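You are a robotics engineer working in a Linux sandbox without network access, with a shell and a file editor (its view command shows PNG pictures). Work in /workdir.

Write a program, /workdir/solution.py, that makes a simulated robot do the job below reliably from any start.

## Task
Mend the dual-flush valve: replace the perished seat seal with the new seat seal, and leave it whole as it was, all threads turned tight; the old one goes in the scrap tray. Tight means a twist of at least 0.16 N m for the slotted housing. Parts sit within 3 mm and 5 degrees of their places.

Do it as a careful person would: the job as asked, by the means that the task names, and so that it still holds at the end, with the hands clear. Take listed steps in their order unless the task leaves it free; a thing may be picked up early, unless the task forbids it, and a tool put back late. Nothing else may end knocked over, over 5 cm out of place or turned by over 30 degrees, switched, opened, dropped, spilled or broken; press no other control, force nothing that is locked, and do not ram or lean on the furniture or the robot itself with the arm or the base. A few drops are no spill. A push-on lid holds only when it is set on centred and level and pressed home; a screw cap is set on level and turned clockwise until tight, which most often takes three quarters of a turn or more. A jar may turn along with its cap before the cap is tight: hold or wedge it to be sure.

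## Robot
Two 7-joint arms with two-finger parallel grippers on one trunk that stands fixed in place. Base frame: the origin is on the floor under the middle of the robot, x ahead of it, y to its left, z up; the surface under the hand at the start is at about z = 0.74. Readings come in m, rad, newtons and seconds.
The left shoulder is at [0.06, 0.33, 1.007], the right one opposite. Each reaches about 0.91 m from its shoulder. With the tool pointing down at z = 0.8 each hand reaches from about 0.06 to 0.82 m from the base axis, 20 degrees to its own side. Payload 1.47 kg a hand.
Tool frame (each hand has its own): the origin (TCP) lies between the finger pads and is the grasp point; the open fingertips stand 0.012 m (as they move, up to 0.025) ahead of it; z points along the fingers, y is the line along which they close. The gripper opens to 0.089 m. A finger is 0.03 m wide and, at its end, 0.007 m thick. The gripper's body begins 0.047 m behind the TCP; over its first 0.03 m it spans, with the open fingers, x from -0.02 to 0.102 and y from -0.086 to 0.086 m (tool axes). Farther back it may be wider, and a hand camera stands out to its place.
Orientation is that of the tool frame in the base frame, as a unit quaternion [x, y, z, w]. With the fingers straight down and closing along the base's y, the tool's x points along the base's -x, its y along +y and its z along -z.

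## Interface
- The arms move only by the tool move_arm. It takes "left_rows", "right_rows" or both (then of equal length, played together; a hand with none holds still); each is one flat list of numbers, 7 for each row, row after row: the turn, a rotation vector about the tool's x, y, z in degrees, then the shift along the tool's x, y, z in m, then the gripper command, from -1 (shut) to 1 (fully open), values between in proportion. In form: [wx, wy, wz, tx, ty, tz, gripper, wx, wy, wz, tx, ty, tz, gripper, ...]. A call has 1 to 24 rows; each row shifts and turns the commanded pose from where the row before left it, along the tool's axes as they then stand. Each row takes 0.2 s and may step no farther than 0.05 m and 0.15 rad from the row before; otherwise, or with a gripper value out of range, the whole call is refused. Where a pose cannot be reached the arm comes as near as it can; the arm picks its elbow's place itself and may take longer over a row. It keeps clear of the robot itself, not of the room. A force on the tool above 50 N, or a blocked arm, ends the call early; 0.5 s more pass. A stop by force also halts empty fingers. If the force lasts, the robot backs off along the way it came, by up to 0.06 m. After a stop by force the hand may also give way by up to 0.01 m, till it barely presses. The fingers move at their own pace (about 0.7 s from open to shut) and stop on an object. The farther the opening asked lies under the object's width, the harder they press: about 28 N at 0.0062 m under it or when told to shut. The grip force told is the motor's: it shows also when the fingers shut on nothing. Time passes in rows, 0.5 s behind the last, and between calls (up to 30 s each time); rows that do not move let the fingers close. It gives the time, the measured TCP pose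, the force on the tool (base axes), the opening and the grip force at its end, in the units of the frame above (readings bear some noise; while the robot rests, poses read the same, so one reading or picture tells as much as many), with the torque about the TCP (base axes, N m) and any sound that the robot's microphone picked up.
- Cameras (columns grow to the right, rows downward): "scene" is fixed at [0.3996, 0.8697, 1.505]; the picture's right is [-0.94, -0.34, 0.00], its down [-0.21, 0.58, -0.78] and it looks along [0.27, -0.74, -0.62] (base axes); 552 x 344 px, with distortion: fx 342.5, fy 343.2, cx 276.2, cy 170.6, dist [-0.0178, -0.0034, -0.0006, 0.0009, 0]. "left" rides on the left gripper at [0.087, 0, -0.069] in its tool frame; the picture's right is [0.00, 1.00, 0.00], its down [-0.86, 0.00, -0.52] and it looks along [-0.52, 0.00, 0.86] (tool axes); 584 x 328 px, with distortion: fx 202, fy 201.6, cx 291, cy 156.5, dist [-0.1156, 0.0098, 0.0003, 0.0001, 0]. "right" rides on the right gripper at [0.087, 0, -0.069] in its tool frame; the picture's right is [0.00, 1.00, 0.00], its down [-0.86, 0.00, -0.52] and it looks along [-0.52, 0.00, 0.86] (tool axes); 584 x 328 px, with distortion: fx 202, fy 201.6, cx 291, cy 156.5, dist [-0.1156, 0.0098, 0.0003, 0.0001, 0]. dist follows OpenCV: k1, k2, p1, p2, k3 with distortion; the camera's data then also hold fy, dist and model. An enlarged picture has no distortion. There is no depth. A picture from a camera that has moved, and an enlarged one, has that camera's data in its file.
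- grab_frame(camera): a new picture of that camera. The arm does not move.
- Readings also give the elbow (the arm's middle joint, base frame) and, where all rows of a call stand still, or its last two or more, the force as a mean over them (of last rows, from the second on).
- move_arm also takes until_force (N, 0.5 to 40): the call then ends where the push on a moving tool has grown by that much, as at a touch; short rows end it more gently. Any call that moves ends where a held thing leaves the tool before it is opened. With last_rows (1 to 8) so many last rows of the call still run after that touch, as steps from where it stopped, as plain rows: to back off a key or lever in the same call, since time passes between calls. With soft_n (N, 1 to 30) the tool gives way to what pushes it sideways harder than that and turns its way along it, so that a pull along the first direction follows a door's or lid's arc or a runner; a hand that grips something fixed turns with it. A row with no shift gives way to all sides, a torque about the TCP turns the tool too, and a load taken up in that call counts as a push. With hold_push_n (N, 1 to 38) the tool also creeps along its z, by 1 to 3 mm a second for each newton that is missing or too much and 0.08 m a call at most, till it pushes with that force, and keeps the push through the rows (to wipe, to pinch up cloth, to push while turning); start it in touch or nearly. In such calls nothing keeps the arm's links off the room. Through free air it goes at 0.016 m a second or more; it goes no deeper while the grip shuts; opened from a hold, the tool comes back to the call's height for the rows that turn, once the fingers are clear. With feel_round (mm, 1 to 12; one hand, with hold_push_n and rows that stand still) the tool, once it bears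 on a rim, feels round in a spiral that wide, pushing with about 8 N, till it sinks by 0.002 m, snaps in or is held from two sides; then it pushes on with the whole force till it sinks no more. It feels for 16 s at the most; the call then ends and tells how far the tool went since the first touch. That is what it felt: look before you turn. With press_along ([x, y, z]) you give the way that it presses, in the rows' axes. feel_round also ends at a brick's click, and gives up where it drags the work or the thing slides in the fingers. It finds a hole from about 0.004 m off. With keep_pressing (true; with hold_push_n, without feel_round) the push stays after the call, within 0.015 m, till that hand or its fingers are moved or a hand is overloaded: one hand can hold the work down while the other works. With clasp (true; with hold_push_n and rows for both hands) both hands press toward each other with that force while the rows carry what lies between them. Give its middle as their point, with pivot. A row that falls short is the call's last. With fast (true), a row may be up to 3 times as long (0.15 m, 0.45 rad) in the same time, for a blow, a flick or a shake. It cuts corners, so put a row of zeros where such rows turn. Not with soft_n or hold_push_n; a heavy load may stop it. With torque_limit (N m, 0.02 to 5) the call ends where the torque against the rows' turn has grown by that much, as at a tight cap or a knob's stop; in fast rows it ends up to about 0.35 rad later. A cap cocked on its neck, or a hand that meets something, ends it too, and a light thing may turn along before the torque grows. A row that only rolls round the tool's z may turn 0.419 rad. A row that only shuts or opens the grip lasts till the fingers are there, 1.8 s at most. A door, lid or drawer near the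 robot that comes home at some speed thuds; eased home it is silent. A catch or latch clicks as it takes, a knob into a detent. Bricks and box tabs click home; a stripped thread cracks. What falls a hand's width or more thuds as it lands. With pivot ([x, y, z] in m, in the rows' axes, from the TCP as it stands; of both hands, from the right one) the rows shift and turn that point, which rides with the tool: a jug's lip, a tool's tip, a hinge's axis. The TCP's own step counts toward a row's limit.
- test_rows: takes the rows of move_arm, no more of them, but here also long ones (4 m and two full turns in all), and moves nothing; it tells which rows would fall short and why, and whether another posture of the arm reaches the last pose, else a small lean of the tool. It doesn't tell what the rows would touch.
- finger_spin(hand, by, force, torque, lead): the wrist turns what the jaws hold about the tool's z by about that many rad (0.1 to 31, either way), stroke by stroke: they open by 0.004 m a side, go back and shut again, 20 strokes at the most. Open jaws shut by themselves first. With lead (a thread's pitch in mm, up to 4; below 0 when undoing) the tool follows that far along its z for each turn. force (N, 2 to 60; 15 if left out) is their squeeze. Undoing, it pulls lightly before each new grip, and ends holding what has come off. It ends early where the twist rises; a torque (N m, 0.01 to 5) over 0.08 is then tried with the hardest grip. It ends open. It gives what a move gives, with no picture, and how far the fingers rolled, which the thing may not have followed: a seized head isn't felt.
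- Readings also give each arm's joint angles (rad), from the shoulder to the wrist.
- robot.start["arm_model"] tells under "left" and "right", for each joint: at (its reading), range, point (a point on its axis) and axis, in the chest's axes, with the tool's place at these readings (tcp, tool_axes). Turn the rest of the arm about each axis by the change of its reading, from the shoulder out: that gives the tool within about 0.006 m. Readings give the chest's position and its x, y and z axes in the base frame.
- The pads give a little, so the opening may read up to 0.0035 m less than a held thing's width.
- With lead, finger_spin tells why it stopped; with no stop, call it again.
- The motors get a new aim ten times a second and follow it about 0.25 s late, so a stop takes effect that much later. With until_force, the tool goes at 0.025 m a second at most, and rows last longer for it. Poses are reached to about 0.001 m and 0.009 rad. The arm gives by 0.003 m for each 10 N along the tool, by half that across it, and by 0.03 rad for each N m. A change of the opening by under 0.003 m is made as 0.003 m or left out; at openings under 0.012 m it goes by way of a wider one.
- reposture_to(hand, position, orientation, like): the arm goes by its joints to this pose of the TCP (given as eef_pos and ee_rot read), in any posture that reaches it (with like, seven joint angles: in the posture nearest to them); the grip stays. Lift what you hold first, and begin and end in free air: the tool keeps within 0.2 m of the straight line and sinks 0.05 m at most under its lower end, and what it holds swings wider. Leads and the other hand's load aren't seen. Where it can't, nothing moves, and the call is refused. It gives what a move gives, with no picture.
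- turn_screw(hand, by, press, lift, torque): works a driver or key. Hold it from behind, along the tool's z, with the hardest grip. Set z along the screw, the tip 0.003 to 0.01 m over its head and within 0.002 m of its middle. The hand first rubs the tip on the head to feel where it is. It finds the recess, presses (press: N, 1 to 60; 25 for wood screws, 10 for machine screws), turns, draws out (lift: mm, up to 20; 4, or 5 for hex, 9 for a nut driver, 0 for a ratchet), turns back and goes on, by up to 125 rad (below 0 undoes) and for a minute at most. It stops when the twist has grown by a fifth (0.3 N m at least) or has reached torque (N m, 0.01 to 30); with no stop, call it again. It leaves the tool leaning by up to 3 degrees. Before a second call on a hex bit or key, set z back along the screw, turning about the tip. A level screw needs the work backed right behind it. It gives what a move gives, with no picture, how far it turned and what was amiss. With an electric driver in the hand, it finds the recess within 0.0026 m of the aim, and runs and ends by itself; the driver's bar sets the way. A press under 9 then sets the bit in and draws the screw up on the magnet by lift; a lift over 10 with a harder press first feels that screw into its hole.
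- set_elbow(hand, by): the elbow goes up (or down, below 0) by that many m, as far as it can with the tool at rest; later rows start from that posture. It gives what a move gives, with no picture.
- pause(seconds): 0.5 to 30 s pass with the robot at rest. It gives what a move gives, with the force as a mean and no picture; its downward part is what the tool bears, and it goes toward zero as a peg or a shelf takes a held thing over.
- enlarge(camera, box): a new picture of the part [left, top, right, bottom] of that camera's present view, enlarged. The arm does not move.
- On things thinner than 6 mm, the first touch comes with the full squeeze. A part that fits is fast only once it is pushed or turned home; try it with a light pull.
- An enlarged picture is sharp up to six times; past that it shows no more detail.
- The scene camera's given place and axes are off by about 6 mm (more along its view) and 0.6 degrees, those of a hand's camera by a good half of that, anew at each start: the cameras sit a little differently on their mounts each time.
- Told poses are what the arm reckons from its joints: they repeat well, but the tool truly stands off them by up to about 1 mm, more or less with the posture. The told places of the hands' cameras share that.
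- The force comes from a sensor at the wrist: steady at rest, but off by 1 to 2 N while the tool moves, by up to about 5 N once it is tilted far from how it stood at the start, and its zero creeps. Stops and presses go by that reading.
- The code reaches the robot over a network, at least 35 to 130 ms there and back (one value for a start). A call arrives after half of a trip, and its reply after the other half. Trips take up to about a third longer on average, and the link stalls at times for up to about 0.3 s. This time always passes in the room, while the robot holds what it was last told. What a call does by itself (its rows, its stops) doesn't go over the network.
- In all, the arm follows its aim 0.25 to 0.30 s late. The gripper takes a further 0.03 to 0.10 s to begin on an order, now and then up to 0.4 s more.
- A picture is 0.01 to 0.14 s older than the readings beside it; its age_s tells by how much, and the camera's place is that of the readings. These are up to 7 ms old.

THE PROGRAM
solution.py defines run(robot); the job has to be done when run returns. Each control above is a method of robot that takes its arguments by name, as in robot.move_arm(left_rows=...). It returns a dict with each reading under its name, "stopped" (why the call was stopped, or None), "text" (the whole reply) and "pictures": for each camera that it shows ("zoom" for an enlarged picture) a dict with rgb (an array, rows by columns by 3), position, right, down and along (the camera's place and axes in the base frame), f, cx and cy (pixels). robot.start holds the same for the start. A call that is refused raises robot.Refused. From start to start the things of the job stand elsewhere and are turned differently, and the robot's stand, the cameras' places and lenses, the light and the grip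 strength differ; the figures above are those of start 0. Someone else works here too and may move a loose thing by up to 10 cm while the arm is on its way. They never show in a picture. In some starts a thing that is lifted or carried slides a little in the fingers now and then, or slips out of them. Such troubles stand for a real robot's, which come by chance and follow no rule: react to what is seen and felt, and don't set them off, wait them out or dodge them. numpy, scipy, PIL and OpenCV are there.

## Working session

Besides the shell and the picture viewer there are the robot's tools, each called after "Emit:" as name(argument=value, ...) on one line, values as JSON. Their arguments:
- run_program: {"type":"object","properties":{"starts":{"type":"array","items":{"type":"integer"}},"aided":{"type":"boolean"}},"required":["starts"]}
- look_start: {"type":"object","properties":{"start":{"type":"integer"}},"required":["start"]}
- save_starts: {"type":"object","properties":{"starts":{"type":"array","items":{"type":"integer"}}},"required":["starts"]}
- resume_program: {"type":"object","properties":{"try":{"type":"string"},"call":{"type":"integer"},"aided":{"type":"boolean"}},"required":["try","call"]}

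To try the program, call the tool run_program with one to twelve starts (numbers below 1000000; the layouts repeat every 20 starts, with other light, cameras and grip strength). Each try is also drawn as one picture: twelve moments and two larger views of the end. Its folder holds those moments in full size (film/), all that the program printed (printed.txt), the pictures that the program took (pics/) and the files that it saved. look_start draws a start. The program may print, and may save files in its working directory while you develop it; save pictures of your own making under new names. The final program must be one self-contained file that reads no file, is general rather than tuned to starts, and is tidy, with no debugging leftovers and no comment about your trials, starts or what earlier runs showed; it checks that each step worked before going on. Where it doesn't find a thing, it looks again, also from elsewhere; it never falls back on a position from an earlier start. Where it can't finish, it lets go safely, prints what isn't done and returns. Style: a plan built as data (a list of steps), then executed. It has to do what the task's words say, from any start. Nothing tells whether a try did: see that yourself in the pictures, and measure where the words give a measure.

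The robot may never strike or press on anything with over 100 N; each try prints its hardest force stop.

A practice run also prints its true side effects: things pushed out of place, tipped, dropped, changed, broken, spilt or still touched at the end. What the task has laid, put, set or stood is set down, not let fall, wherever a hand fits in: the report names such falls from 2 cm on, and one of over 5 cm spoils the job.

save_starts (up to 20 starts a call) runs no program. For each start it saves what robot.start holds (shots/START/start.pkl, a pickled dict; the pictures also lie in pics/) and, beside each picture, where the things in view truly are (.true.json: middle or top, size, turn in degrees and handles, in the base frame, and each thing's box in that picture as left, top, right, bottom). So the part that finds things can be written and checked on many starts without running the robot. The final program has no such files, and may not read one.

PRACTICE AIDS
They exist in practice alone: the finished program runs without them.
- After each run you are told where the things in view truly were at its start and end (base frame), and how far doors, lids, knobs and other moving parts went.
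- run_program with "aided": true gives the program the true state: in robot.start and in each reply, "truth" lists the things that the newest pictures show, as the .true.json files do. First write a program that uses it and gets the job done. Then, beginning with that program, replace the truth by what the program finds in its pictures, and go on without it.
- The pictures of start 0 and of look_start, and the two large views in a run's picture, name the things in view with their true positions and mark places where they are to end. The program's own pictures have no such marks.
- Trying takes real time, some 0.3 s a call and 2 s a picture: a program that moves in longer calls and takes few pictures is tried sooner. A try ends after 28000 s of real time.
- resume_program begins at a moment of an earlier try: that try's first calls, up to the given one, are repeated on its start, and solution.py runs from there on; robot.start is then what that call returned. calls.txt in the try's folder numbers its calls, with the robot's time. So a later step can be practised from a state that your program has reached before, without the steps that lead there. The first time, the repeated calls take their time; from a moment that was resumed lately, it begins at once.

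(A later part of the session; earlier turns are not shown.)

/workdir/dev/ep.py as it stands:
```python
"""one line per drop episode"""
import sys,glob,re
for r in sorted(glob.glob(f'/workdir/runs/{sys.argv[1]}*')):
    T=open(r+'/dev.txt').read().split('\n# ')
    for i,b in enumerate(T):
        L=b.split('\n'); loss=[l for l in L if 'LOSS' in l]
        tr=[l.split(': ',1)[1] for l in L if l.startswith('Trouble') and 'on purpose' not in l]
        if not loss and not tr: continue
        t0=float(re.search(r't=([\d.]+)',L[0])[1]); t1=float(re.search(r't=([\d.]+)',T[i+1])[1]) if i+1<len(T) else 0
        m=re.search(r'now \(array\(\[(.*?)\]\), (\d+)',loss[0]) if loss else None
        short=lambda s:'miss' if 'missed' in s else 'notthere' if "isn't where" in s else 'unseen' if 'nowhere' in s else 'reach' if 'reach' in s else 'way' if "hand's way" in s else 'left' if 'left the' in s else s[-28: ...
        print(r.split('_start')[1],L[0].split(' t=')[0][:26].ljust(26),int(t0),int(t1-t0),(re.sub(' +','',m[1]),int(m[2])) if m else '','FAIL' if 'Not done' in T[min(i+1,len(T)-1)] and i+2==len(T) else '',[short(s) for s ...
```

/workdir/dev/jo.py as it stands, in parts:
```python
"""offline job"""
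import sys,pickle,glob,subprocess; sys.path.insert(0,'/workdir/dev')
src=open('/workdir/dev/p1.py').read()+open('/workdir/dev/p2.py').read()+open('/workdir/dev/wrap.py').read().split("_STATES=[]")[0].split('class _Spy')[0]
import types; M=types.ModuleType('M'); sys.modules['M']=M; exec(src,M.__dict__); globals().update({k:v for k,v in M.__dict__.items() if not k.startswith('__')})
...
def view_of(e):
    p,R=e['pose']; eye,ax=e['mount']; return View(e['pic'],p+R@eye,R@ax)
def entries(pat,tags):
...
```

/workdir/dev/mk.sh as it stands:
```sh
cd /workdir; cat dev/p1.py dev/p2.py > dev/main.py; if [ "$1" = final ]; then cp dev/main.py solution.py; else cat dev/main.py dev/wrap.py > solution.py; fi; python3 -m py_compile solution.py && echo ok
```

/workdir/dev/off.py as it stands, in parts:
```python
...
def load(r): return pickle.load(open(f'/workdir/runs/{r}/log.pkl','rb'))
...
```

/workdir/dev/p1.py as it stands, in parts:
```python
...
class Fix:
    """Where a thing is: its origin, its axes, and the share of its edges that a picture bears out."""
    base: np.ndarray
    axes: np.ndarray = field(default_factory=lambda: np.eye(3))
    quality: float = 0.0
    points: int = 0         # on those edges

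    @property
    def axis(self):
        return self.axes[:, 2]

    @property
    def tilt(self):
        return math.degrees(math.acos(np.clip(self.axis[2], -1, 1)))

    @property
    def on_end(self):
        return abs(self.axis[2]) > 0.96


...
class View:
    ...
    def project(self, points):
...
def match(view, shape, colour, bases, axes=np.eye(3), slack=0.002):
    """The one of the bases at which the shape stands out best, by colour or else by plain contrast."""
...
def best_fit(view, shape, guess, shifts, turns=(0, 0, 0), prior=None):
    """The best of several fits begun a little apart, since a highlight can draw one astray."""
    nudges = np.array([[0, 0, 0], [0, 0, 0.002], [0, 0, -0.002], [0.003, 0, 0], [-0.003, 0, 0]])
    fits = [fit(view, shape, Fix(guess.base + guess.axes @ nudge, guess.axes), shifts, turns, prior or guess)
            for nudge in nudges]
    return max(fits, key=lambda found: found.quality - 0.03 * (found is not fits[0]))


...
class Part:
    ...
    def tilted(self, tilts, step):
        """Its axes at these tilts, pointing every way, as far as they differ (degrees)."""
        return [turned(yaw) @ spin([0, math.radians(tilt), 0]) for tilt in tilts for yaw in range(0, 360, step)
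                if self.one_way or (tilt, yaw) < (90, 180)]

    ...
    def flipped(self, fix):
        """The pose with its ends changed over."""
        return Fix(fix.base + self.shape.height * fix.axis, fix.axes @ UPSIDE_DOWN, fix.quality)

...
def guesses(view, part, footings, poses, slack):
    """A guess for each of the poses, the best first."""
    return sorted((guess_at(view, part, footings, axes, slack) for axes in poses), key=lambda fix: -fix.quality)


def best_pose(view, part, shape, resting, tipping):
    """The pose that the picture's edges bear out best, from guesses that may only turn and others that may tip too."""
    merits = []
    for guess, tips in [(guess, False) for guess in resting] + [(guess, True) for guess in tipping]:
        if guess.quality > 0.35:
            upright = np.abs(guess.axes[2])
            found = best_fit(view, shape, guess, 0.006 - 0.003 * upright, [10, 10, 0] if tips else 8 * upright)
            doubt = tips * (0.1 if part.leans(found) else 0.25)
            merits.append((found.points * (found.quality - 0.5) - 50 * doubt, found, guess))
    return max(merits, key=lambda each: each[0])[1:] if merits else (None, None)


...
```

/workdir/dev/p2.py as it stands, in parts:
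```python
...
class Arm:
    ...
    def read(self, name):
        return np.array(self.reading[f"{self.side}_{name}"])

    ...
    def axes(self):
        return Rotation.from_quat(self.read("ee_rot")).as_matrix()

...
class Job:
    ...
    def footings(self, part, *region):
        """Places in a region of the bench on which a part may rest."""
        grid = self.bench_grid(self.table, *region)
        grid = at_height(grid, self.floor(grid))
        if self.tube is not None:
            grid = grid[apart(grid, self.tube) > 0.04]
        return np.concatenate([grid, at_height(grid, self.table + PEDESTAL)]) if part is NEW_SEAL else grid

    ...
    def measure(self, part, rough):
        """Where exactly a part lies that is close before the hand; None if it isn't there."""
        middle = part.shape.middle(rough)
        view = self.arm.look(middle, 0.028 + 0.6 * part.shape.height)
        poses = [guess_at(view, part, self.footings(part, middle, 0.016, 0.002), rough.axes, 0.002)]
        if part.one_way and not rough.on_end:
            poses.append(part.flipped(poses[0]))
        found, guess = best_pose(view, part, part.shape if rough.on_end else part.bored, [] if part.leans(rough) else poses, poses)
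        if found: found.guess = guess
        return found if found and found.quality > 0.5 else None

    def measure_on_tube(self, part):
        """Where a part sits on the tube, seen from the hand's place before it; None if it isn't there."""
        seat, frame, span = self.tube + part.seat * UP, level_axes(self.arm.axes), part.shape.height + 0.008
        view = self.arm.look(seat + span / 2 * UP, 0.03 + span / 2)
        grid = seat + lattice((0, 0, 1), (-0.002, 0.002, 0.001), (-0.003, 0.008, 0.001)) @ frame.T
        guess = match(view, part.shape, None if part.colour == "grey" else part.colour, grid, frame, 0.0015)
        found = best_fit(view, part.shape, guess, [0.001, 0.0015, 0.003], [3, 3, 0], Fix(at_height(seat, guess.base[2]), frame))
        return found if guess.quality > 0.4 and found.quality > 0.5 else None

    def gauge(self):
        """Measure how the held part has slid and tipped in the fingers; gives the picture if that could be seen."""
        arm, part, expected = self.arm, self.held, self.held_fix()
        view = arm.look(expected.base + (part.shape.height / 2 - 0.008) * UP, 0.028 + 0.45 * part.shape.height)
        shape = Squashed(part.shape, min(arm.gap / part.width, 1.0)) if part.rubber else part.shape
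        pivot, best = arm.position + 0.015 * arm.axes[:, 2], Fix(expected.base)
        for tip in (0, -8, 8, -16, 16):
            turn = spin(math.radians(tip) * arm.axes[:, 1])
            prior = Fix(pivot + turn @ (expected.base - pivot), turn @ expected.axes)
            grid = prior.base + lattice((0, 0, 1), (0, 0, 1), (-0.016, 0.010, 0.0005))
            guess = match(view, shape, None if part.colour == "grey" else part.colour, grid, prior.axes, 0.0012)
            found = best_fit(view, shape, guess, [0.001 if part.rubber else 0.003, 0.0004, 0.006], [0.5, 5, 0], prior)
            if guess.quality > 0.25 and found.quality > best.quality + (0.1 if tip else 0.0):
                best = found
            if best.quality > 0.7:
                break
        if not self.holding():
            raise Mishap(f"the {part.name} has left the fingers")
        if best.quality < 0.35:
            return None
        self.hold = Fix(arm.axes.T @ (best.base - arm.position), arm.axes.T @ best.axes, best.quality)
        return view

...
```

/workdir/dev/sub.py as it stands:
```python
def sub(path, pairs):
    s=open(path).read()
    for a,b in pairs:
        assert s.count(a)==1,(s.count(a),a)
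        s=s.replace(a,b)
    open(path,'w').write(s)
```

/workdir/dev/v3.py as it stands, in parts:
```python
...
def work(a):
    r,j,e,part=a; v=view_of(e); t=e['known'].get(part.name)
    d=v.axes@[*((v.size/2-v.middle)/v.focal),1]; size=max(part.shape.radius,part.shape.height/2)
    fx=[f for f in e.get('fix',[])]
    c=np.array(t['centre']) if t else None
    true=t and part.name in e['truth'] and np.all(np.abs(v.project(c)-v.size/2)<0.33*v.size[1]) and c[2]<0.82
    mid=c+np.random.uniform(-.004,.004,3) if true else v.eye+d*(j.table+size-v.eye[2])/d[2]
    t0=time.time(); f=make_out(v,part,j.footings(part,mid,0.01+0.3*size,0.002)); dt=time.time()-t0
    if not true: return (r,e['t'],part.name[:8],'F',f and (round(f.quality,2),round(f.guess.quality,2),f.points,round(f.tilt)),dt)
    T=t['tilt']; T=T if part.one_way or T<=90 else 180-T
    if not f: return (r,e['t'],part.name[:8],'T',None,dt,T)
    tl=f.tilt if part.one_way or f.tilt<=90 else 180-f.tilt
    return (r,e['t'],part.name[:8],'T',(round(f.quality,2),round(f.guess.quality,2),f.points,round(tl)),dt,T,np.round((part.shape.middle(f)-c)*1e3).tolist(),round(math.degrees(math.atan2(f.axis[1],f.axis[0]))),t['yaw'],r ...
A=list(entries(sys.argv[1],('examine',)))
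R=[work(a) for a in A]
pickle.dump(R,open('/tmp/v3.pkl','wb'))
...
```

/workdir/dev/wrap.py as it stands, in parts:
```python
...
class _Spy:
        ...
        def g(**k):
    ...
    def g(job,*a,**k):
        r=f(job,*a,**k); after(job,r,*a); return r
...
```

```bash
cd /workdir && cat > /tmp/e1.py <<'EOF'
import sys; sys.path.insert(0,'/workdir/dev')
from sub import sub
s=open('dev/p1.py').read()
i=s.index('def best_pose(')
s=s[:i]+'''def best_pose(view, part, shape, resting, tipping, least=0.35):
    """The pose that the picture's edges bear out best, from guesses that may only turn and others that may tip too."""
    def best(starts, tips):
        fits = [best_fit(view, shape, guess, 0.006 - 0.003 * np.abs(guess.axes[2]),
                         [10, 10, 0] if tips else 8 * np.abs(guess.axes[2])) for guess in starts if guess.quality > least]
        return max(fits, key=lambda fix: fix.points * (fix.quality - 0.5), default=Fix(np.zeros(3)))

    rests, leans = best(resting, False), best(tipping, True)
    return leans if leans.quality > rests.quality + (0.08 if part.leans(leans) else 0.2) else rests


def make_out(view, part, footings):
    """How a part lies on one of the footings; None if the view doesn't show it there."""
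    ends, sides = guesses(view, part, footings, part.ends, 0.002), guesses(view, part, footings, part.tilted([90], 10), 0.002)
    sides = sides[:2] + [part.flipped(guess) for guess in sides[:2] if part.one_way]
    aslant = guesses(view, part, footings, part.tilted([20, 40, 60, 120, 140, 160], 30), 0.002)[:4]
    found = best_pose(view, part, part.bored, ends + sides, aslant + sides[::2], 0.35 if part.grey else 0.66)
    return found if found.quality > 0.6 + 0.11 * part.grey + 0.09 * part.leans(found) else None
'''
s=s.replace('''    @property
    def rubber(self):''','''    @property
    def grey(self):
        return self.colour == "grey"

    @property
    def rubber(self):''')
open('dev/p1.py','w').write(s)
sub('dev/p2.py',[('''        found, guess = best_pose(view, part, part.shape if rough.on_end else part.bored, [] if part.leans(rough) else poses, poses)
        if found: found.guess = guess
        return found if found and found.quality > 0.5 else None''','''        found = best_pose(view, part, part.shape if rough.on_end else part.bored, [] if part.leans(rough) else poses, poses)
        return found if found.quality > 0.5 else None'''),
('match(view, part.shape, None if part.colour == "grey" else part.colour, grid, frame, 0.0015)','match(view, part.shape, None if part.grey else part.colour, grid, frame, 0.0015)'),
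('match(view, shape, None if part.colour == "grey" else part.colour, grid, prior.axes, 0.0012)','match(view, shape, None if part.grey else part.colour, grid, prior.axes, 0.0012)')])
EOF
python3 /tmp/e1.py && sed -i 's/round(f.guess.quality,2)/1/g' dev/v3.py && sed -i 's/^R=\[work(a) for a in A\]/def wi(i): return work(A[i])\nR=Pool(2).map(wi,range(len(A)))/' dev/v3.py && time OMP_NUM_THREADS=1 OPENBLAS_NUM_THREADS=1 timeout 550 python3 dev/v3.py 031
```

```text
100 149 max time 3.0477166175842285
031.0 171.0 stop col (0.86, 1, 84, 0) 0 [0.0, 1.0, -5.0] 121 3.0 0.86
031.10 472.8 ballast  (0.73, 1, 80, 0) 0 [1.0, 0.0, 0.0] -48 -80.0 0.88
031.3 122.5 top cap (0.68, 1, 44, 90) 90 [1.0, -1.0, 0.0] -44 47.0 -0.08
031.3 209.2 top cap (0.95, 1, 86, 148) 180 [-2.0, -0.0, 8.0] 28 -176.0 -1.0
031.4 39.1 top cap (0.82, 1, 44, 90) 117 [-1.0, -0.0, -2.0] -173 -92.0 0.58
031.4 118.1 top cap (0.73, 1, 44, 0) 0 [-1.0, -1.0, -1.0] 142 -69.0 0.88
031.5 114.9 top cap (0.75, 1, 44, 40) 90 [-1.0, 3.0, 1.0] -81 -65.0 0.3
031.5 299.1 top cap (0.92, 1, 86, 148) 180 [-2.0, 2.0, 8.0] -19 -20.0 -1.0
031.6 104.3 stop col (0.81, 1, 84, 90) 90 [3.0, -0.0, -5.0] 122 30.0 0.63
031.6 531.8 ballast  (0.88, 1, 80, 37) 40 [2.0, 1.0, -5.0] 88 -42.0 0.65
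031.6 746.6 lift dis (0.76, 1, 74, 149) 25 [0.0, -4.0, -4.0] -69 -80.0 -0.64
031.6 1083.2 new seat (0.86, 1, 76, 14) 14 [-5.0, 1.0, 1.0] -86 91.0 0.84
031.9 147.2 top cap (0.86, 1, 44, 48) 0 [-6.0, -3.0, 8.0] -145 -22.0 0.95
false accepted:
new seat 3 []
ballast  47 [(0.81, 1, 38, 25)]
top cap 6 [(0.74, 1, 86, 141), (0.73, 1, 44, 37)]
stop col 7 []
slotted  86 []
real	3m15.484s
user	5m36.842s
sys	0m7.936s
```

```bash
cd /workdir && cat > dev/v4.py <<'EOF'
from jo import *
from multiprocessing import Pool
REC=[]
def bp(view, part, shape, resting, tipping, least=0.35):
    out=[]
    for starts,tips in((resting,False),(tipping,True)):
        out.append([(lambda f:(round(f.quality,2),round(g.quality,2),f.points,round(f.tilt),part.leans(f)))(best_fit(view, shape, g, 0.006 - 0.003 * np.abs(g.axes[2]),[10, 10, 0] if tips else 8 * np.abs(g.axes[2]))) for g in starts if g.quality>least])
    REC.append(out); return Fix(np.zeros(3))
M.best_pose=bp
def work(a):
    r,j,e,part=a; v=view_of(e); t=e['known'].get(part.name)
    size=max(part.shape.radius,part.shape.height/2)
    c=np.array(t['centre']) if t else None
    true=t and part.name in e['truth'] and np.all(np.abs(v.project(c)-v.size/2)<0.33*v.size[1]) and c[2]<0.82
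    if not true: return None
    mid=c+np.random.uniform(-.004,.004,3)
    make_out(v,part,j.footings(part,mid,0.01+0.3*size,0.002))
    T=t['tilt']; T=T if part.one_way or T<=90 else 180-T
    return (r,e['t'],part.name[:8],part.one_way,T,REC[-1])
A=list(entries(sys.argv[1],('examine',)))
def wi(i): return work(A[i])
R=[x for x in Pool(2).map(wi,range(len(A)),1) if x]
pickle.dump(R,open('/tmp/v4.pkl','wb'))
EOF
OMP_NUM_THREADS=1 OPENBLAS_NUM_THREADS=1 timeout 550 python3 dev/v4.py 031; cat > /tmp/a.py <<'EOF'
import pickle
R=pickle.load(open('/tmp/v4.pkl','rb'))
m=lambda f:f[2]*(f[0]-0.5)
for r,t,n,ow,T,(a,b) in R:
    A=max(a,key=m,default=None); B=max([f for f in b if f[4]],key=m,default=None)
    if T%90 or A is None or (B and (B[0]>A[0]+0.03 or m(B)>m(A)+3)) or abs((A[3] if ow else min(A[3],180-A[3]))-T)>8: print(r,t,n,T,A and A[:4],B and B[:4])
EOF
python3 /tmp/a.py
```

```text
031.3 209.2 top cap 180 (0.84, 0.97, 86, 180) (0.93, 1.0, 86, 147)
031.3 250.6 top cap 180 (0.85, 0.99, 86, 180) (0.9, 1.0, 86, 147)
031.3 291.5 top cap 180 (0.86, 0.95, 86, 180) (0.9, 1.0, 86, 147)
031.3 336.3 top cap 180 (0.83, 0.97, 86, 180) (0.91, 1.0, 86, 147)
031.4 39.1 top cap 117 (0.8, 0.91, 44, 0) (0.89, 1.0, 44, 18)
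031.5 114.9 top cap 90 (0.61, 0.68, 44, 0) (0.75, 1.0, 44, 44)
031.5 299.1 top cap 180 (0.83, 0.99, 86, 180) (0.91, 1.0, 86, 148)
031.6 531.8 ballast  40 (0.56, 0.76, 80, 90) (0.88, 0.77, 80, 37)
031.6 746.6 lift dis 25 (0.55, 0.71, 80, 90) (0.71, 0.99, 66, 157)
031.6 1001.5 new seat 14 (0.64, 0.97, 76, 0) (0.88, 1.0, 76, 14)
031.6 1018.3 new seat 14 (0.62, 1.0, 76, 0) (0.84, 1.0, 76, 13)
031.6 1083.2 new seat 14 (0.57, 1.0, 76, 0) (0.86, 1.0, 76, 13)
031.6 1134.9 new seat 14 (0.59, 0.97, 76, 0) (0.84, 1.0, 76, 14)
031.6 1188.8 new seat 14 (0.62, 1.0, 76, 0) (0.83, 1.0, 76, 14)
031.9 147.2 top cap 0 (0.77, 1.0, 44, 0) (0.86, 1.0, 44, 48)
```

```bash
cd /workdir && cat > /tmp/e1.py <<'EOF'
import sys; sys.path.insert(0,'/workdir/dev')
from sub import sub
sub('dev/p1.py',[('''    rests, leans = best(resting, False), best(tipping, True)
    return leans if leans.quality > rests.quality + (0.08 if part.leans(leans) else 0.2) else rests
''','''    rests = best(resting, False)
    leans = best(tipping, True) if rests.quality < 0.72 else rests
    return leans if leans.quality > rests.quality + (0.1 if part.leans(leans) else 0.2) else rests
''')])
EOF
python3 /tmp/e1.py && sh dev/mk.sh
```

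```text
ok
```

Emit:
run_program(starts=[40,41,42,43,44,45,46,47,48,49,50,51], aided=true)

```text
start 40: the program ran to its end; ended at 679 s after 435 calls; force stops 0; side effects: none; picture: runs/032_start40/film.png
truly, at the start (base frame, m): new seat seal middle [0.623, 0.455, 0.76], turned -83.0 degrees; stop collar middle [0.61, 0.16, 0.934], turned -90.0 degrees; slotted housing middle [0.61, 0.16, 0.865], turned -90.0 degrees; top cap middle [0.61, 0.16, 0.974], turned -90.0 degrees; scrap top [0.612, -0.101, 0.744], turned -57.0 degrees
truly, at the end (base frame, m): new seat seal middle [0.609, 0.16, 0.825], turned -113.0 degrees; lift disc middle [0.61, 0.16, 0.837], turned -82.0 degrees; ballast ring middle [0.61, 0.161, 0.891], turned -90.0 degrees; stop collar middle [0.61, 0.16, 0.934], turned -90.0 degrees; slotted housing middle [0.61, 0.16, 0.865], turned -65.0 degrees; top cap middle [0.61, 0.16, 0.974], turned -90.0 degrees; perished seat seal middle [0.606, -0.095, 0.748], turned -109.0 degrees; scrap top [0.613, -0.1, 0.744], turned -57.0 degrees
The valve is mended.

start 41: the program ran to its end; ended at 668 s after 449 calls; force stops 0; side effects: none; picture: runs/032_start41/film.png
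truly, at the start (base frame, m): new seat seal middle [0.684, 0.12, 0.76], turned -103.0 degrees; stop collar middle [0.66, -0.19, 0.934], turned -90.0 degrees; slotted housing middle [0.66, -0.19, 0.865], turned -90.0 degrees; top cap middle [0.66, -0.19, 0.974], turned -90.0 degrees; scrap top [0.666, -0.514, 0.744], turned -127.0 degrees
truly, at the end (base frame, m): new seat seal middle [0.66, -0.19, 0.825], turned -133.0 degrees; stop collar middle [0.661, -0.19, 0.934], turned -90.0 degrees; slotted housing middle [0.66, -0.19, 0.865], turned -73.0 degrees; top cap middle [0.66, -0.19, 0.974], turned -90.0 degrees; perished seat seal middle [0.662, -0.512, 0.748], turned -160.0 degrees; scrap top [0.666, -0.514, 0.744], turned -127.0 degrees
The valve is mended.

start 42: the program ran to its end; ended at 1001 s after 732 calls; force stops 0; side effects: none; picture: runs/032_start42/film.png
truly, at the start (base frame, m): new seat seal middle [0.599, 0.245, 0.76], turned -64.0 degrees; stop collar middle [0.61, -0.04, 0.934], turned -90.0 degrees; slotted housing middle [0.61, -0.04, 0.865], turned -90.0 degrees; top cap middle [0.61, -0.04, 0.974], turned -90.0 degrees; perished seat seal middle [0.61, -0.04, 0.825], turned -90.0 degrees; scrap top [0.649, -0.351, 0.744], turned -115.0 degrees
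truly, at the end (base frame, m): new seat seal middle [0.611, -0.04, 0.825], turned -91.0 degrees; stop collar middle [0.61, -0.039, 0.934], turned -90.0 degrees; slotted housing middle [0.61, -0.04, 0.865], turned -68.0 degrees; top cap middle [0.61, -0.04, 0.974], turned -126.0 degrees; perished seat seal middle [0.639, -0.349, 0.748], turned -118.0 degrees; scrap top [0.649, -0.351, 0.744], turned -115.0 degrees
Trouble while getting clear: the right arm finds no way to its side
Trouble while getting clear: the right arm finds no way to its side
Trouble while getting clear: the right arm finds no way to its side
Trouble while getting clear: the right arm finds no way to its side
Trouble while getting clear: the right arm finds no way to its side
Trouble while trying to press on the top cap: the right arm finds no way to its side
Trouble while trying to press on the top cap: stopped in row 5 (right hand): the held thing left the tool; the commanded pose is now the measured one
The valve is mended.

start 43: the program ran to its end; ended at 1047 s after 835 calls; force stops 0; side effects: none; picture: runs/032_start43/film.png
truly, at the start (base frame, m): new seat seal middle [0.609, 0.276, 0.76], turned -63.0 degrees; stop collar middle [0.61, -0.04, 0.934], turned -90.0 degrees; slotted housing middle [0.61, -0.04, 0.865], turned -90.0 degrees; top cap middle [0.61, -0.04, 0.974], turned -90.0 degrees; scrap top [0.659, -0.313, 0.744], turned -70.0 degrees
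truly, at the end (base frame, m): new seat seal middle [0.611, -0.039, 0.969], turned -69.0 degrees; lift disc middle [0.292, 0.082, 0.748], turned -53.0 degrees; half-flush float middle [0.531, -0.418, 0.76], turned -48.0 degrees; ballast ring middle [0.509, -0.2, 0.746], turned -102.0 degrees; stop collar middle [0.471, 0.119, 0.749], turned -70.0 degrees; slotted housing middle [0.29, 0.24, 0.8], turned -33.0 degrees; top cap middle [0.431, -0.039, 0.751], turned -80.0 degrees; perished seat seal middle [0.646, -0.315, 0.748], turned -116.0 degrees; scrap top [0.659, -0.313, 0.744], turned -70.0 degrees
Trouble while trying to fit the new seal: the new seat seal catches on its way down
Trouble while getting clear: stopped in row 4 (left hand): the held thing left the tool; the commanded pose is now the measured one
Trouble while trying to fit the new seal: the fingers missed the new seat seal
Trouble while trying to fit the new seal: the new seat seal is nowhere to be seen
Trouble while trying to fit the new seal: the new seat seal is nowhere to be seen
Trouble while trying to fit the new seal: the new seat seal is nowhere to be seen
Trouble while trying to fit the new seal: the new seat seal is nowhere to be seen
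Not done: fit the new seal; fit the lift disc; fit the float; fit the ballast ring; fit the housing; screw the housing tight; fit the stop collar; press on the top cap

start 44: the program ran to its end; ended at 692 s after 437 calls; force stops 0; side effects: none; picture: runs/032_start44/film.png
truly, at the start (base frame, m): new seat seal middle [0.676, 0.093, 0.76], turned -84.0 degrees; stop collar middle [0.66, -0.19, 0.934], turned -90.0 degrees; slotted housing middle [0.66, -0.19, 0.865], turned -90.0 degrees; top cap middle [0.66, -0.19, 0.974], turned -90.0 degrees; perished seat seal middle [0.66, -0.19, 0.825], turned -90.0 degrees; scrap top [0.68, -0.416, 0.744], turned -89.0 degrees
truly, at the end (base frame, m): new seat seal middle [0.66, -0.189, 0.825], turned -104.0 degrees; stop collar middle [0.66, -0.19, 0.934], turned -90.0 degrees; slotted housing middle [0.66, -0.19, 0.865], turned -67.0 degrees; top cap middle [0.66, -0.19, 0.974], turned -90.0 degrees; perished seat seal middle [0.672, -0.417, 0.748], turned -110.0 degrees; scrap top [0.68, -0.416, 0.744], turned -89.0 degrees
The valve is mended.

start 45: the program ran to its end; ended at 675 s after 437 calls; force stops 0; side effects: none; picture: runs/032_start45/film.png
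truly, at the start (base frame, m): new seat seal middle [0.623, 0.428, 0.76], turned -80.0 degrees; stop collar middle [0.61, 0.16, 0.934], turned -90.0 degrees; slotted housing middle [0.61, 0.16, 0.865], turned -90.0 degrees; top cap middle [0.61, 0.16, 0.974], turned -90.0 degrees; scrap top [0.593, -0.108, 0.744], turned -75.0 degrees
truly, at the end (base frame, m): new seat seal middle [0.609, 0.16, 0.825], turned -106.0 degrees; lift disc middle [0.61, 0.159, 0.837], turned -81.0 degrees; half-flush float middle [0.61, 0.16, 0.865], turned -90.0 degrees; ballast ring middle [0.61, 0.16, 0.891], turned -89.0 degrees; stop collar middle [0.609, 0.159, 0.934], turned -90.0 degrees; slotted housing middle [0.61, 0.16, 0.865], turned -72.0 degrees; top cap middle [0.61, 0.16, 0.974], turned -90.0 degrees; perished seat seal middle [0.589, -0.101, 0.748], turned -118.0 degrees; scrap top [0.594, -0.108, 0.744], turned -75.0 degrees
The valve is mended.

start 46: the program ran to its end; ended at 954 s after 836 calls; force stops 0; side effects: none; picture: runs/032_start46/film.png
truly, at the start (base frame, m): new seat seal middle [0.654, -0.03, 0.76], turned -91.0 degrees; stop collar middle [0.61, -0.34, 0.934], turned -90.0 degrees; slotted housing middle [0.61, -0.34, 0.865], turned -90.0 degrees; top cap middle [0.61, -0.34, 0.974], turned -90.0 degrees; perished seat seal middle [0.61, -0.34, 0.825], turned -90.0 degrees; scrap top [0.592, -0.584, 0.744], turned -75.0 degrees
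truly, at the end (base frame, m): new seat seal middle [0.61, -0.34, 0.825], turned -119.0 degrees; stop collar middle [0.61, -0.34, 0.934], turned -90.0 degrees; slotted housing middle [0.61, -0.34, 0.865], turned -69.0 degrees; top cap middle [0.61, -0.34, 0.974], turned -91.0 degrees; perished seat seal middle [0.586, -0.581, 0.748], turned -47.0 degrees; scrap top [0.592, -0.584, 0.744], turned -75.0 degrees
Trouble while getting clear: the right arm finds no way to its side
Trouble while getting clear: the right arm finds no way to its side
Trouble while getting clear: the right arm finds no way to its side
Trouble while getting clear: the right arm finds no way to its side
Trouble while getting clear: the right arm finds no way to its side
Trouble while getting clear: the right arm finds no way to its side
Trouble while getting clear: the right arm finds no way to its side
The valve is mended.

start 47: the program ran to its end; ended at 657 s after 441 calls; force stops 0; side effects: none; picture: runs/032_start47/film.png
truly, at the start (base frame, m): new seat seal middle [0.641, 0.372, 0.76], turned -82.0 degrees; stop collar middle [0.61, 0.06, 0.934], turned -90.0 degrees; slotted housing middle [0.61, 0.06, 0.865], turned -90.0 degrees; top cap middle [0.61, 0.06, 0.974], turned -90.0 degrees; scrap top [0.657, -0.233, 0.744], turned -59.0 degrees
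truly, at the end (base frame, m): new seat seal middle [0.61, 0.06, 0.825], turned -112.0 degrees; lift disc middle [0.61, 0.061, 0.837], turned -89.0 degrees; stop collar middle [0.61, 0.06, 0.934], turned -90.0 degrees; slotted housing middle [0.61, 0.06, 0.865], turned -67.0 degrees; top cap middle [0.61, 0.06, 0.974], turned -90.0 degrees; perished seat seal middle [0.653, -0.235, 0.748], turned -116.0 degrees; scrap top [0.658, -0.233, 0.744], turned -59.0 degrees
The valve is mended.

start 48: the program ran to its end; ended at 699 s after 446 calls; force stops 0; side effects: none; picture: runs/032_start48/film.png
truly, at the start (base frame, m): new seat seal middle [0.659, 0.198, 0.76], turned -94.0 degrees; stop collar middle [0.66, -0.09, 0.934], turned -90.0 degrees; slotted housing middle [0.66, -0.09, 0.865], turned -90.0 degrees; top cap middle [0.66, -0.09, 0.974], turned -90.0 degrees; perished seat seal middle [0.66, -0.09, 0.825], turned -90.0 degrees; scrap top [0.647, -0.344, 0.744], turned -64.0 degrees
truly, at the end (base frame, m): new seat seal middle [0.66, -0.089, 0.825], turned -118.0 degrees; stop collar middle [0.66, -0.089, 0.934], turned -90.0 degrees; slotted housing middle [0.66, -0.09, 0.865], turned -69.0 degrees; top cap middle [0.66, -0.09, 0.975], turned -92.0 degrees; perished seat seal middle [0.636, -0.344, 0.748], turned -115.0 degrees; scrap top [0.647, -0.343, 0.744], turned -64.0 degrees
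The valve is mended.

start 49: the program ran to its end; ended at 702 s after 448 calls; force stops 0; side effects: none; picture: runs/032_start49/film.png
truly, at the start (base frame, m): new seat seal middle [0.635, 0.261, 0.76], turned -99.0 degrees; stop collar middle [0.61, -0.04, 0.934], turned -90.0 degrees; slotted housing middle [0.61, -0.04, 0.865], turned -90.0 degrees; top cap middle [0.61, -0.04, 0.974], turned -90.0 degrees; scrap top [0.617, -0.266, 0.744], turned -74.0 degrees
truly, at the end (base frame, m): new seat seal middle [0.609, -0.039, 0.825], turned -124.0 degrees; stop collar middle [0.61, -0.04, 0.934], turned -90.0 degrees; slotted housing middle [0.61, -0.04, 0.865], turned -69.0 degrees; top cap middle [0.61, -0.04, 0.975], turned -90.0 degrees; perished seat seal middle [0.609, -0.268, 0.748], turned -111.0 degrees; scrap top [0.617, -0.266, 0.744], turned -74.0 degrees
The valve is mended.

start 50: the program ran to its end; ended at 683 s after 439 calls; force stops 0; side effects: none; picture: runs/032_start50/film.png
truly, at the start (base frame, m): new seat seal middle [0.651, 0.123, 0.76], turned -93.0 degrees; stop collar middle [0.66, -0.19, 0.934], turned -90.0 degrees; slotted housing middle [0.66, -0.19, 0.865], turned -90.0 degrees; top cap middle [0.66, -0.19, 0.974], turned -90.0 degrees; scrap top [0.672, -0.462, 0.744], turned -83.0 degrees
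truly, at the end (base frame, m): new seat seal middle [0.66, -0.19, 0.825], turned -118.0 degrees; stop collar middle [0.66, -0.19, 0.934], turned -90.0 degrees; slotted housing middle [0.66, -0.19, 0.865], turned -68.0 degrees; top cap middle [0.66, -0.19, 0.974], turned -89.0 degrees; perished seat seal middle [0.663, -0.46, 0.748], turned -113.0 degrees; scrap top [0.673, -0.461, 0.744], turned -83.0 degrees
The valve is mended.

start 51: the program ran to its end; ended at 702 s after 450 calls; force stops 0; side effects: none; picture: runs/032_start51/film.png
truly, at the start (base frame, m): new seat seal middle [0.625, 0.311, 0.76], turned -71.0 degrees; stop collar middle [0.61, 0.06, 0.934], turned -90.0 degrees; slotted housing middle [0.61, 0.06, 0.865], turned -90.0 degrees; top cap middle [0.61, 0.06, 0.974], turned -90.0 degrees; scrap top [0.628, -0.193, 0.744], turned -88.0 degrees
truly, at the end (base frame, m): new seat seal middle [0.609, 0.06, 0.825], turned -94.0 degrees; lift disc middle [0.61, 0.06, 0.837], turned -90.0 degrees; stop collar middle [0.611, 0.06, 0.934], turned -88.0 degrees; slotted housing middle [0.61, 0.06, 0.865], turned -71.0 degrees; top cap middle [0.61, 0.06, 0.975], turned -89.0 degrees; perished seat seal middle [0.622, -0.188, 0.748], turned -113.0 degrees; scrap top [0.628, -0.193, 0.744], turned -88.0 degrees
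Trouble while trying to fit the float: the half-flush float isn't where it seemed to be
The valve is mended.
```

```bash
cd /workdir && python3 dev/ep.py 032; sed -n '/# fit the new seal/,$p' runs/032_start43/dev.txt | cut -c1-220 | head -70
```

```text
42 fit the housing            503 138 ('0.,0.,0.148', 1)  ['sing catches on its way down']
42 press on the top cap       734 262 ('-0.18,-0.001,0.348', 0)  ['arm finds no way to its side', 'arm finds no way to its side', 'arm finds no way to its side', 'arm finds no way to its side', 'arm finds no way to its side', 'arm finds no way to its side', 'arm finds no way to its side', 'arm finds no way to its side', 'arm finds no way to its side', 'arm finds no way to its side', 'left']
43 take off the float         191 108 ('-0.065,-0.386,0.019', 0)  ['left', 'left']
43 take off the lift disc     299 58 ('-0.001,-0.001,0.096', 0)  ['left']
43 fit the new seal           396 646 ('-0.001,0.001,0.238', 15) FAIL ['seal catches on its way down', 'seal catches on its way down', 'seal catches on its way down', 'left', 'miss', 'unseen', 'unseen', 'unseen', 'unseen']
46 take off the lift disc     236 202 ('-0.,0.001,0.345', 1)  ['arm finds no way to its side', 'arm finds no way to its side', 'arm finds no way to its side', 'arm finds no way to its side', 'arm finds no way to its side', 'arm finds no way to its side', 'arm finds no way to its side', 'arm finds no way to its side', 'arm finds no way to its side', 'arm finds no way to its side', 'arm finds no way to its side', 'arm finds no way to its side', 'arm finds no way to its side', 'arm finds no way to its side', 'arm finds no way to its side', 'arm finds no way to its side', 'arm finds no way to its side', 'arm finds no way to its side', 'arm finds no way to its side']
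46 lay the perished seal in t 438 145 ('0.002,0.001,0.346', 1)  ['arm finds no way to its side', 'arm finds no way to its side', 'arm finds no way to its side', 'arm finds no way to its side', 'arm finds no way to its side', 'arm finds no way to its side', 'arm finds no way to its side', 'arm finds no way to its side', 'arm finds no way to its side']
51 fit the float              401 62   ['notthere']
# fit the new seal t=396.8 call=268
  spot new seat  t=404.1 q=0.99 tilt=0.0 err=[0.5, -0.5, 1.2] T=0 yaw=-63.0
  exam new seat  t=404.1 q=0.91 tilt=0.0 err=[-0.0, -0.2, 0.8] T=0 yaw=-63.0
  choose left pick at [-0.01  0.31] d 0.55 lean 42 swing 16 room 47.6 cost 0.0 spent 1
  near new seat  t=412.2 q=1.00 tilt=0.0 err=[0.1, 0.2, 0.2] T=0 yaw=-63.0
  hand new seat  t=418.7 q=0.81 tilt=1.1 err=[-0.7, 0.8, 0.7] T=0 yaw=-63.0
     slide [0.0, -0.1, -1.4] gap 0.0364 gf 5.0
  hand new seat  t=426.6 q=0.81 tilt=1.3 err=[-0.6, 0.2, 0.9] T=1 yaw=-91.0
     slide [0.3, -0.3, -1.3] gap 0.0364 gf 4.7
  hand new seat  t=435.6 NONE true=([0.611, -0.039, 0.982], 14) seen=True
     slide [0.3, -0.3, -1.3] gap 0.0355 gf 5.8
  hand new seat  t=442.1 NONE true=([0.609, -0.038, 0.979], 14) seen=True
     slide [0.3, -0.3, -1.3] gap 0.0476 gf 27.9
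Trouble while trying to fit the new seal: the new seat seal catches on its way down
  LOSS new seat seal t 450.1 hand at [0.    0.    0.229] now (array([-0.001,  0.001,  0.238]), 15) True
  hand new seat  t=454.4 q=0.36 tilt=4.2 err=[0.6, -0.4, -1.1] T=13 yaw=-95.0
     slide [0.1, -0.3, -0.5] gap 0.0355 gf 5.4
  choose left lay at [-0.26 -0.06] d 0.51 lean 45 swing 16 room 35.0 cost 0.039 spent 1
  spot new seat  t=475.1 q=1.00 tilt=0.0 err=[-1.4, -0.5, 1.2] T=0 yaw=-119.0
  exam new seat  t=475.1 q=0.92 tilt=0.0 err=[-0.3, -0.2, 0.3] T=0 yaw=-119.0
  choose left pick at [-0.27 -0.06] d 0.51 lean 42 swing 16 room 36.6 cost 0.0 spent 1
  near new seat  t=483.7 q=1.00 tilt=0.0 err=[0.7, 0.6, -0.2] T=0 yaw=-119.0
  hand new seat  t=489.6 q=0.82 tilt=1.0 err=[1.4, -0.1, 0.1] T=0 yaw=-119.0
     slide [0.0, -0.1, -6.6] gap 0.036 gf 5.3
  hand new seat  t=495.0 q=0.94 tilt=0.6 err=[0.9, -0.4, 1.0] T=2 yaw=-96.0
     slide [-0.3, -0.0, -8.4] gap 0.036 gf 5.4
  hand new seat  t=503.6 q=0.42 tilt=0.7 err=[1.4, -0.3, 0.7] T=9 yaw=-97.0
     slide [-0.2, -0.0, -4.9] gap 0.036 gf 6.1
  hand new seat  t=510.4 q=0.50 tilt=4.0 err=[1.0, -0.1, 1.5] T=17 yaw=-97.0
     slide [-0.4, -0.0, -1.0] gap 0.0476 gf 27.9
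Trouble while trying to fit the new seal: the new seat seal catches on its way down
  LOSS new seat seal t 518.5 hand at [-0.    -0.001  0.234] now (array([-0.002, -0.001,  0.236]), 17) True
  hand new seat  t=523.0 NONE true=([0.61, -0.039, 1.025], 18) seen=True
     slide [-0.4, -0.1, -1.0] gap 0.036 gf 5.5
  choose left lay at [-0.26 -0.06] d 0.52 lean 38 swing 16 room 36.4 cost 0.039 spent 1
  spot new seat  t=541.1 q=1.00 tilt=0.0 err=[-1.9, 0.4, 1.2] T=0 yaw=-120.0
  exam new seat  t=541.1 q=0.91 tilt=0.0 err=[0.6, 0.5, 0.7] T=0 yaw=-120.0
  choose left pick at [-0.27 -0.06] d 0.51 lean 42 swing 16 room 36.7 cost 0.0 spent 1
  near new seat  t=549.3 q=0.97 tilt=0.0 err=[0.7, 0.4, 0.1] T=0 yaw=-120.0
  hand new seat  t=555.1 q=0.94 tilt=1.5 err=[0.1, 0.1, 0.7] T=0 yaw=-119.0
     slide [-0.6, -0.0, -7.5] gap 0.036 gf 5.1
  hand new seat  t=560.2 q=1.00 tilt=0.3 err=[-0.7, -0.2, 0.7] T=2 yaw=-97.0
     slide [-0.8, -0.1, -9.5] gap 0.036 gf 4.4
  hand new seat  t=568.8 q=0.54 tilt=1.8 err=[0.0, -0.1, 2.8] T=8 yaw=-97.0
     slide [-0.7, -0.1, -5.7] gap 0.0355 gf 6.4
  hand new seat  t=575.4 q=0.37 tilt=0.1 err=[0.6, -0.4, 4.9] T=15 yaw=-95.0
     slide [-0.5, -0.1, -0.4] gap 0.0476 gf 28.1
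Trouble while trying to fit the new seal: the new seat seal catches on its way down
  LOSS new seat seal t 583.4 hand at [ 0.    -0.003  0.236] now (array([-0.   , -0.002,  0.236]), 16) True
   ! t=586.7 ['stopped in row 4 (left hand): the held thing left the tool; the commanded pose is now the measured one']
Trouble while getting clear: stopped in row 4 (left hand): the held thing left the tool; the commanded pose is now the measured one
  LOSS new seat seal t 589.2 hand at [ 0.001 -0.002  0.251] now (array([-0.   ,  0.   ,  0.229]), 64) True
Trouble while trying to fit the new seal: the fingers missed the new seat seal
   ! t=622.6 ['reposture_to', '']
  spot new seat  t=623.6 NONE true=([0.611, -0.039, 0.969], 66) seen=True
  spot new seat  t=625.0 NONE true=([0.611, -0.039, 0.969], 66) seen=True
  spot new seat  t=627.4 q=0.68 tilt=90.0 err=[221.8, 8.6, -187.8] T=66 yaw=-69.0 ax=160
  exam new seat  t=627.4 NONE true=([0.611, -0.039, 0.969], 66) seen=True
  spot new seat  t=627.4 q=0.62 tilt=90.0 err=[157.5, 89.3, -187.8] T=66 yaw=-69.0 ax=0
  exam new seat  t=627.4 NONE true=([0.611, -0.039, 0.969], 66) seen=True
  spot new seat  t=627.4 q=0.52 tilt=90.0 err=[184.9, 98.1, -203.8] T=66 yaw=-69.0 ax=20
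  exam new seat  t=627.4 NONE true=([0.611, -0.039, 0.969], 66) seen=True
  spot new seat  t=627.4 NONE true=([0.611, -0.039, 0.969], 66) seen=True
  spot new seat  t=632.9 q=0.59 tilt=90.0 err=[102.5, -563.2, -187.8] T=66 yaw=-69.0 ax=120
  exam new seat  t=636.4 NONE true=([0.611, -0.039, 0.969], 66) seen=True
  spot new seat  t=636.4 q=0.57 tilt=90.0 err=[390.2, -448.3, -203.8] T=66 yaw=-69.0 ax=160
  exam new seat  t=636.4 NONE true=([0.611, -0.039, 0.969], 66) seen=True
  spot new seat  t=636.4 NONE true=([0.611, -0.039, 0.969], 66) seen=True
  spot new seat  t=640.8 q=0.60 tilt=90.0 err=[41.1, -635.6, -203.8] T=66 yaw=-69.0 ax=120
  exam new seat  t=644.0 NONE true=([0.611, -0.039, 0.969], 66) seen=True
```

```bash
cd /workdir && sed -n '/# press on the top cap/,$p' runs/032_start42/dev.txt | cut -c1-260 | awk '!s[$0]++' | head -70; cat dev/calls.py
```

```text
# press on the top cap t=734.5 call=473
  spot top cap t=737.6 q=1.00 tilt=0.0 err=[0.9, 0.3, 0.4] T=0 yaw=-80.0
  exam top cap t=737.6 q=0.77 tilt=0.0 err=[-0.0, -0.4, 0.3] T=0 yaw=-80.0
  choose right pick at [-0.19 -0.  ] d 0.47 lean 42 swing 16 room 66.8 cost 0.0 spent 1
  near top cap t=746.7 q=0.95 tilt=0.0 err=[-0.5, -0.2, 0.7] T=0 yaw=-80.0
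  hand top cap t=753.8 q=0.67 tilt=0.7 err=[-0.5, -0.2, 0.6] T=0 yaw=-80.0
     slide [-0.3, 0.1, 0.2] gap 0.0302 gf 28.1
Trouble while trying to press on the top cap: the right arm finds no way to its side
  LOSS top cap t 760.0 hand at [-0.18  -0.001  0.337] now (array([-0.18 , -0.001,  0.348]), 0) True
  hand top cap t=762.2 q=0.82 tilt=0.7 err=[-0.6, 0.0, 0.5] T=0 yaw=-80.0
     slide [-0.0, 0.0, 0.1] gap 0.0302 gf 28.1
Trouble while getting clear: the right arm finds no way to its side
  LOSS top cap t 766.4 hand at [-0.18  -0.001  0.337] now (array([-0.18 , -0.001,  0.348]), 0) True
  hand top cap t=768.6 q=0.84 tilt=0.6 err=[-0.4, 0.0, 0.4] T=0 yaw=-80.0
     slide [0.2, 0.0, 0.1] gap 0.0302 gf 27.9
  LOSS top cap t 772.8 hand at [-0.18  -0.001  0.337] now (array([-0.18 , -0.001,  0.348]), 0) True
  hand top cap t=774.9 q=0.86 tilt=0.6 err=[-0.4, -0.0, 0.5] T=0 yaw=-80.0
     slide [0.1, 0.0, 0.1] gap 0.0302 gf 28.5
  LOSS top cap t 779.1 hand at [-0.18  -0.001  0.336] now (array([-0.18 , -0.001,  0.347]), 0) True
  hand top cap t=781.3 q=0.83 tilt=0.7 err=[-0.7, 0.0, 0.3] T=0 yaw=-80.0
     slide [0.0, -0.0, 0.1] gap 0.0302 gf 27.9
  LOSS top cap t 785.5 hand at [-0.18  -0.001  0.337] now (array([-0.18 , -0.001,  0.348]), 0) True
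  hand top cap t=787.7 q=0.86 tilt=0.6 err=[-0.6, -0.1, 0.0] T=0 yaw=-80.0
     slide [0.2, 0.0, 0.1] gap 0.0302 gf 28.2
  LOSS top cap t 792.0 hand at [-0.18  -0.001  0.337] now (array([-0.18 , -0.001,  0.348]), 0) True
  hand top cap t=794.1 q=0.83 tilt=0.6 err=[-0.7, -0.1, 0.1] T=0 yaw=-80.0
     slide [0.1, 0.0, 0.1] gap 0.0302 gf 28.2
  LOSS top cap t 798.3 hand at [-0.18  -0.001  0.337] now (array([-0.18 , -0.001,  0.348]), 0) True
  hand top cap t=800.5 q=0.85 tilt=0.6 err=[-0.7, -0.1, 0.1] T=0 yaw=-80.0
     slide [0.1, 0.0, 0.1] gap 0.0302 gf 27.9
   ! t=800.5 ['test_rows', 'right hand would fall short: row 2, 3 (row 2: joint 6 at its end (1 is at the shoulder); short by 0.007 m and 0.175 rad; another posture of the arm re']
  LOSS top cap t 804.7 hand at [-0.18  -0.001  0.337] now (array([-0.18 , -0.001,  0.348]), 0) True
  hand top cap t=806.9 q=0.84 tilt=0.6 err=[-0.7, -0.1, 0.1] T=0 yaw=-80.0
     slide [0.1, 0.0, 0.1] gap 0.0302 gf 27.7
   ! t=808.2 ['test_rows', 'right hand would fall short: row 2, 3 (row 2: joint 6 at its end (1 is at the shoulder); short by 0.016 m and 0.454 rad; another posture of the arm re']
  LOSS top cap t 812.5 hand at [-0.18  -0.001  0.337] now (array([-0.18 , -0.001,  0.348]), 0) True
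  hand top cap t=814.7 q=0.86 tilt=0.6 err=[-0.7, -0.1, 0.1] T=0 yaw=-80.0
   ! t=818.2 ['reposture_to', '']
  choose right lay at [-0.18 -0.01] d 0.47 lean 43 swing -46 room 37.8 cost 0.018 spent 10
   ! t=840.5 ['reposture_to', '']
  spot top cap t=841.6 q=1.00 tilt=0.0 err=[-0.6, 0.2, 0.4] T=0 yaw=-19.0
  exam top cap t=841.6 q=0.75 tilt=0.0 err=[-0.8, -0.1, 0.3] T=0 yaw=-19.0
  choose right pick at [-0.19 -0.  ] d 0.46 lean 42 swing 16 room 67.6 cost 0.0 spent 1
  near top cap t=850.5 q=0.99 tilt=0.0 err=[-0.7, -0.3, 0.8] T=0 yaw=-19.0
  hand top cap t=857.6 q=0.74 tilt=0.8 err=[-1.2, -0.5, 0.2] T=0 yaw=-18.0
     slide [-0.4, 0.0, -0.1] gap 0.031 gf 28.0
   ! t=859.4 ['heard: thud', 'stopped in row 5 (right hand): the held thing left the tool; the commanded pose is now the measured one']
Trouble while trying to press on the top cap: stopped in row 5 (right hand): the held thing left the tool; the commanded pose is now the measured one
  LOSS top cap t 862.1 hand at [-0.182  0.001  0.277] now (array([-0.1  ,  0.043,  0.011]), 180) True
  spot top cap t=867.2 q=0.90 tilt=180.0 err=[-0.5, 0.8, 0.4] T=180 yaw=-119.0
  exam top cap t=867.2 q=0.90 tilt=180.0 err=[1.2, 0.5, 0.2] T=180 yaw=-119.0
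  choose right pick at [-0.11  0.04] d 0.55 lean 42 swing 37 room 4.3 cost 0.122 spent 1
  near top cap t=876.4 q=0.91 tilt=180.0 err=[1.9, 1.2, 0.2] T=180 yaw=-119.0
  closed gap 0.0302 [1.06, 0.5, -0.37, 2.14, -1.64, 0.31, -0.82]
  choose right lay at [-0.19  0.01] d 0.47 lean -48 swing 88 room 26.8 cost 0.02 spent 1
  spot top cap t=908.8 q=0.96 tilt=90.0 err=[-0.8, -0.8, -0.1] T=90 yaw=-139.0 ax=140
  exam top cap t=911.3 q=0.98 tilt=90.0 err=[-0.1, -1.3, -1.0] T=90 yaw=-139.0 ax=131
  choose right pick at [-0.21  0.03] d 0.47 lean 22 swing 92 room 84.2 cost 0.05 spent 1
  near top cap t=922.5 q=1.00 tilt=90.0 err=[1.3, 0.2, 0.2] T=90 yaw=-139.0 ax=131
  closed gap 0.031 [0.88, 0.37, 0.0, 2.18, -0.58, 0.74, -0.94]
   ! t=931.4 ['test_rows', 'right hand would fall short: row 3, 4 (row 3: joint 7 at its end (1 is at the shoulder); short by 0.007 m and 0.82 rad; another posture of the arm rea']
   ! t=935.8 ['test_rows', 'right hand would fall short: row 3, 4 (row 3: joint 1, 7 at its end (1 is at the shoulder); short by 0.108 m and 0.75 rad; another posture of the arm ']
  choose right lay at [-0.17 -0.01] d 0.47 lean -68 swing 88 room 6.7 cost 0.018 spent 2
   ! t=959.1 ['reposture_to', '']
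   ! t=961.4 ['reposture_to', '']
  spot top cap t=963.3 q=1.00 tilt=0.0 err=[-0.4, 0.8, 0.4] T=0 yaw=-115.0
  exam top cap t=963.3 q=0.73 tilt=0.0 err=[-0.9, 0.2, 0.3] T=0 yaw=-115.0
  choose right pick at [-0.19 -0.  ] d 0.47 lean 42 swing 16 room 67.9 cost 0.0 spent 1
  near top cap t=971.9 q=0.95 tilt=0.0 err=[-1.4, 0.2, 0.7] T=0 yaw=-115.0
  hand top cap t=979.0 q=0.75 tilt=0.5 err=[-1.1, 0.4, 1.0] T=0 yaw=-115.0
import pickle,sys,numpy as np
C=pickle.load(open(f'/workdir/runs/{sys.argv[1]}/calls.pkl','rb')); t0,t1=float(sys.argv[2]),float(sys.argv[3]); t=0
side=sys.argv[4] if len(sys.argv)>4 else 'left'
for i,(n,step,k,r) in enumerate(C):
    t=r.get('t',t)
    if t0<=t<=t1 and n!='test_rows':
        g=lambda x:r.get(side+'_'+x)
        print(i+1,n[:7],t,{a:b for a,b in k.items() if a in('until_force','torque_limit','soft_n','hold_push_n')},g('eef_pos'),'F',g('contact_force'),'Tz',g('ft_torque') and g('ft_torque')[2],'gap',g('finger_gap'),'gf',g('gripper_force'),(r.get('stopped') or '')[:70], 'H:'+str(r['heard']) if 'heard' in r else '')
```

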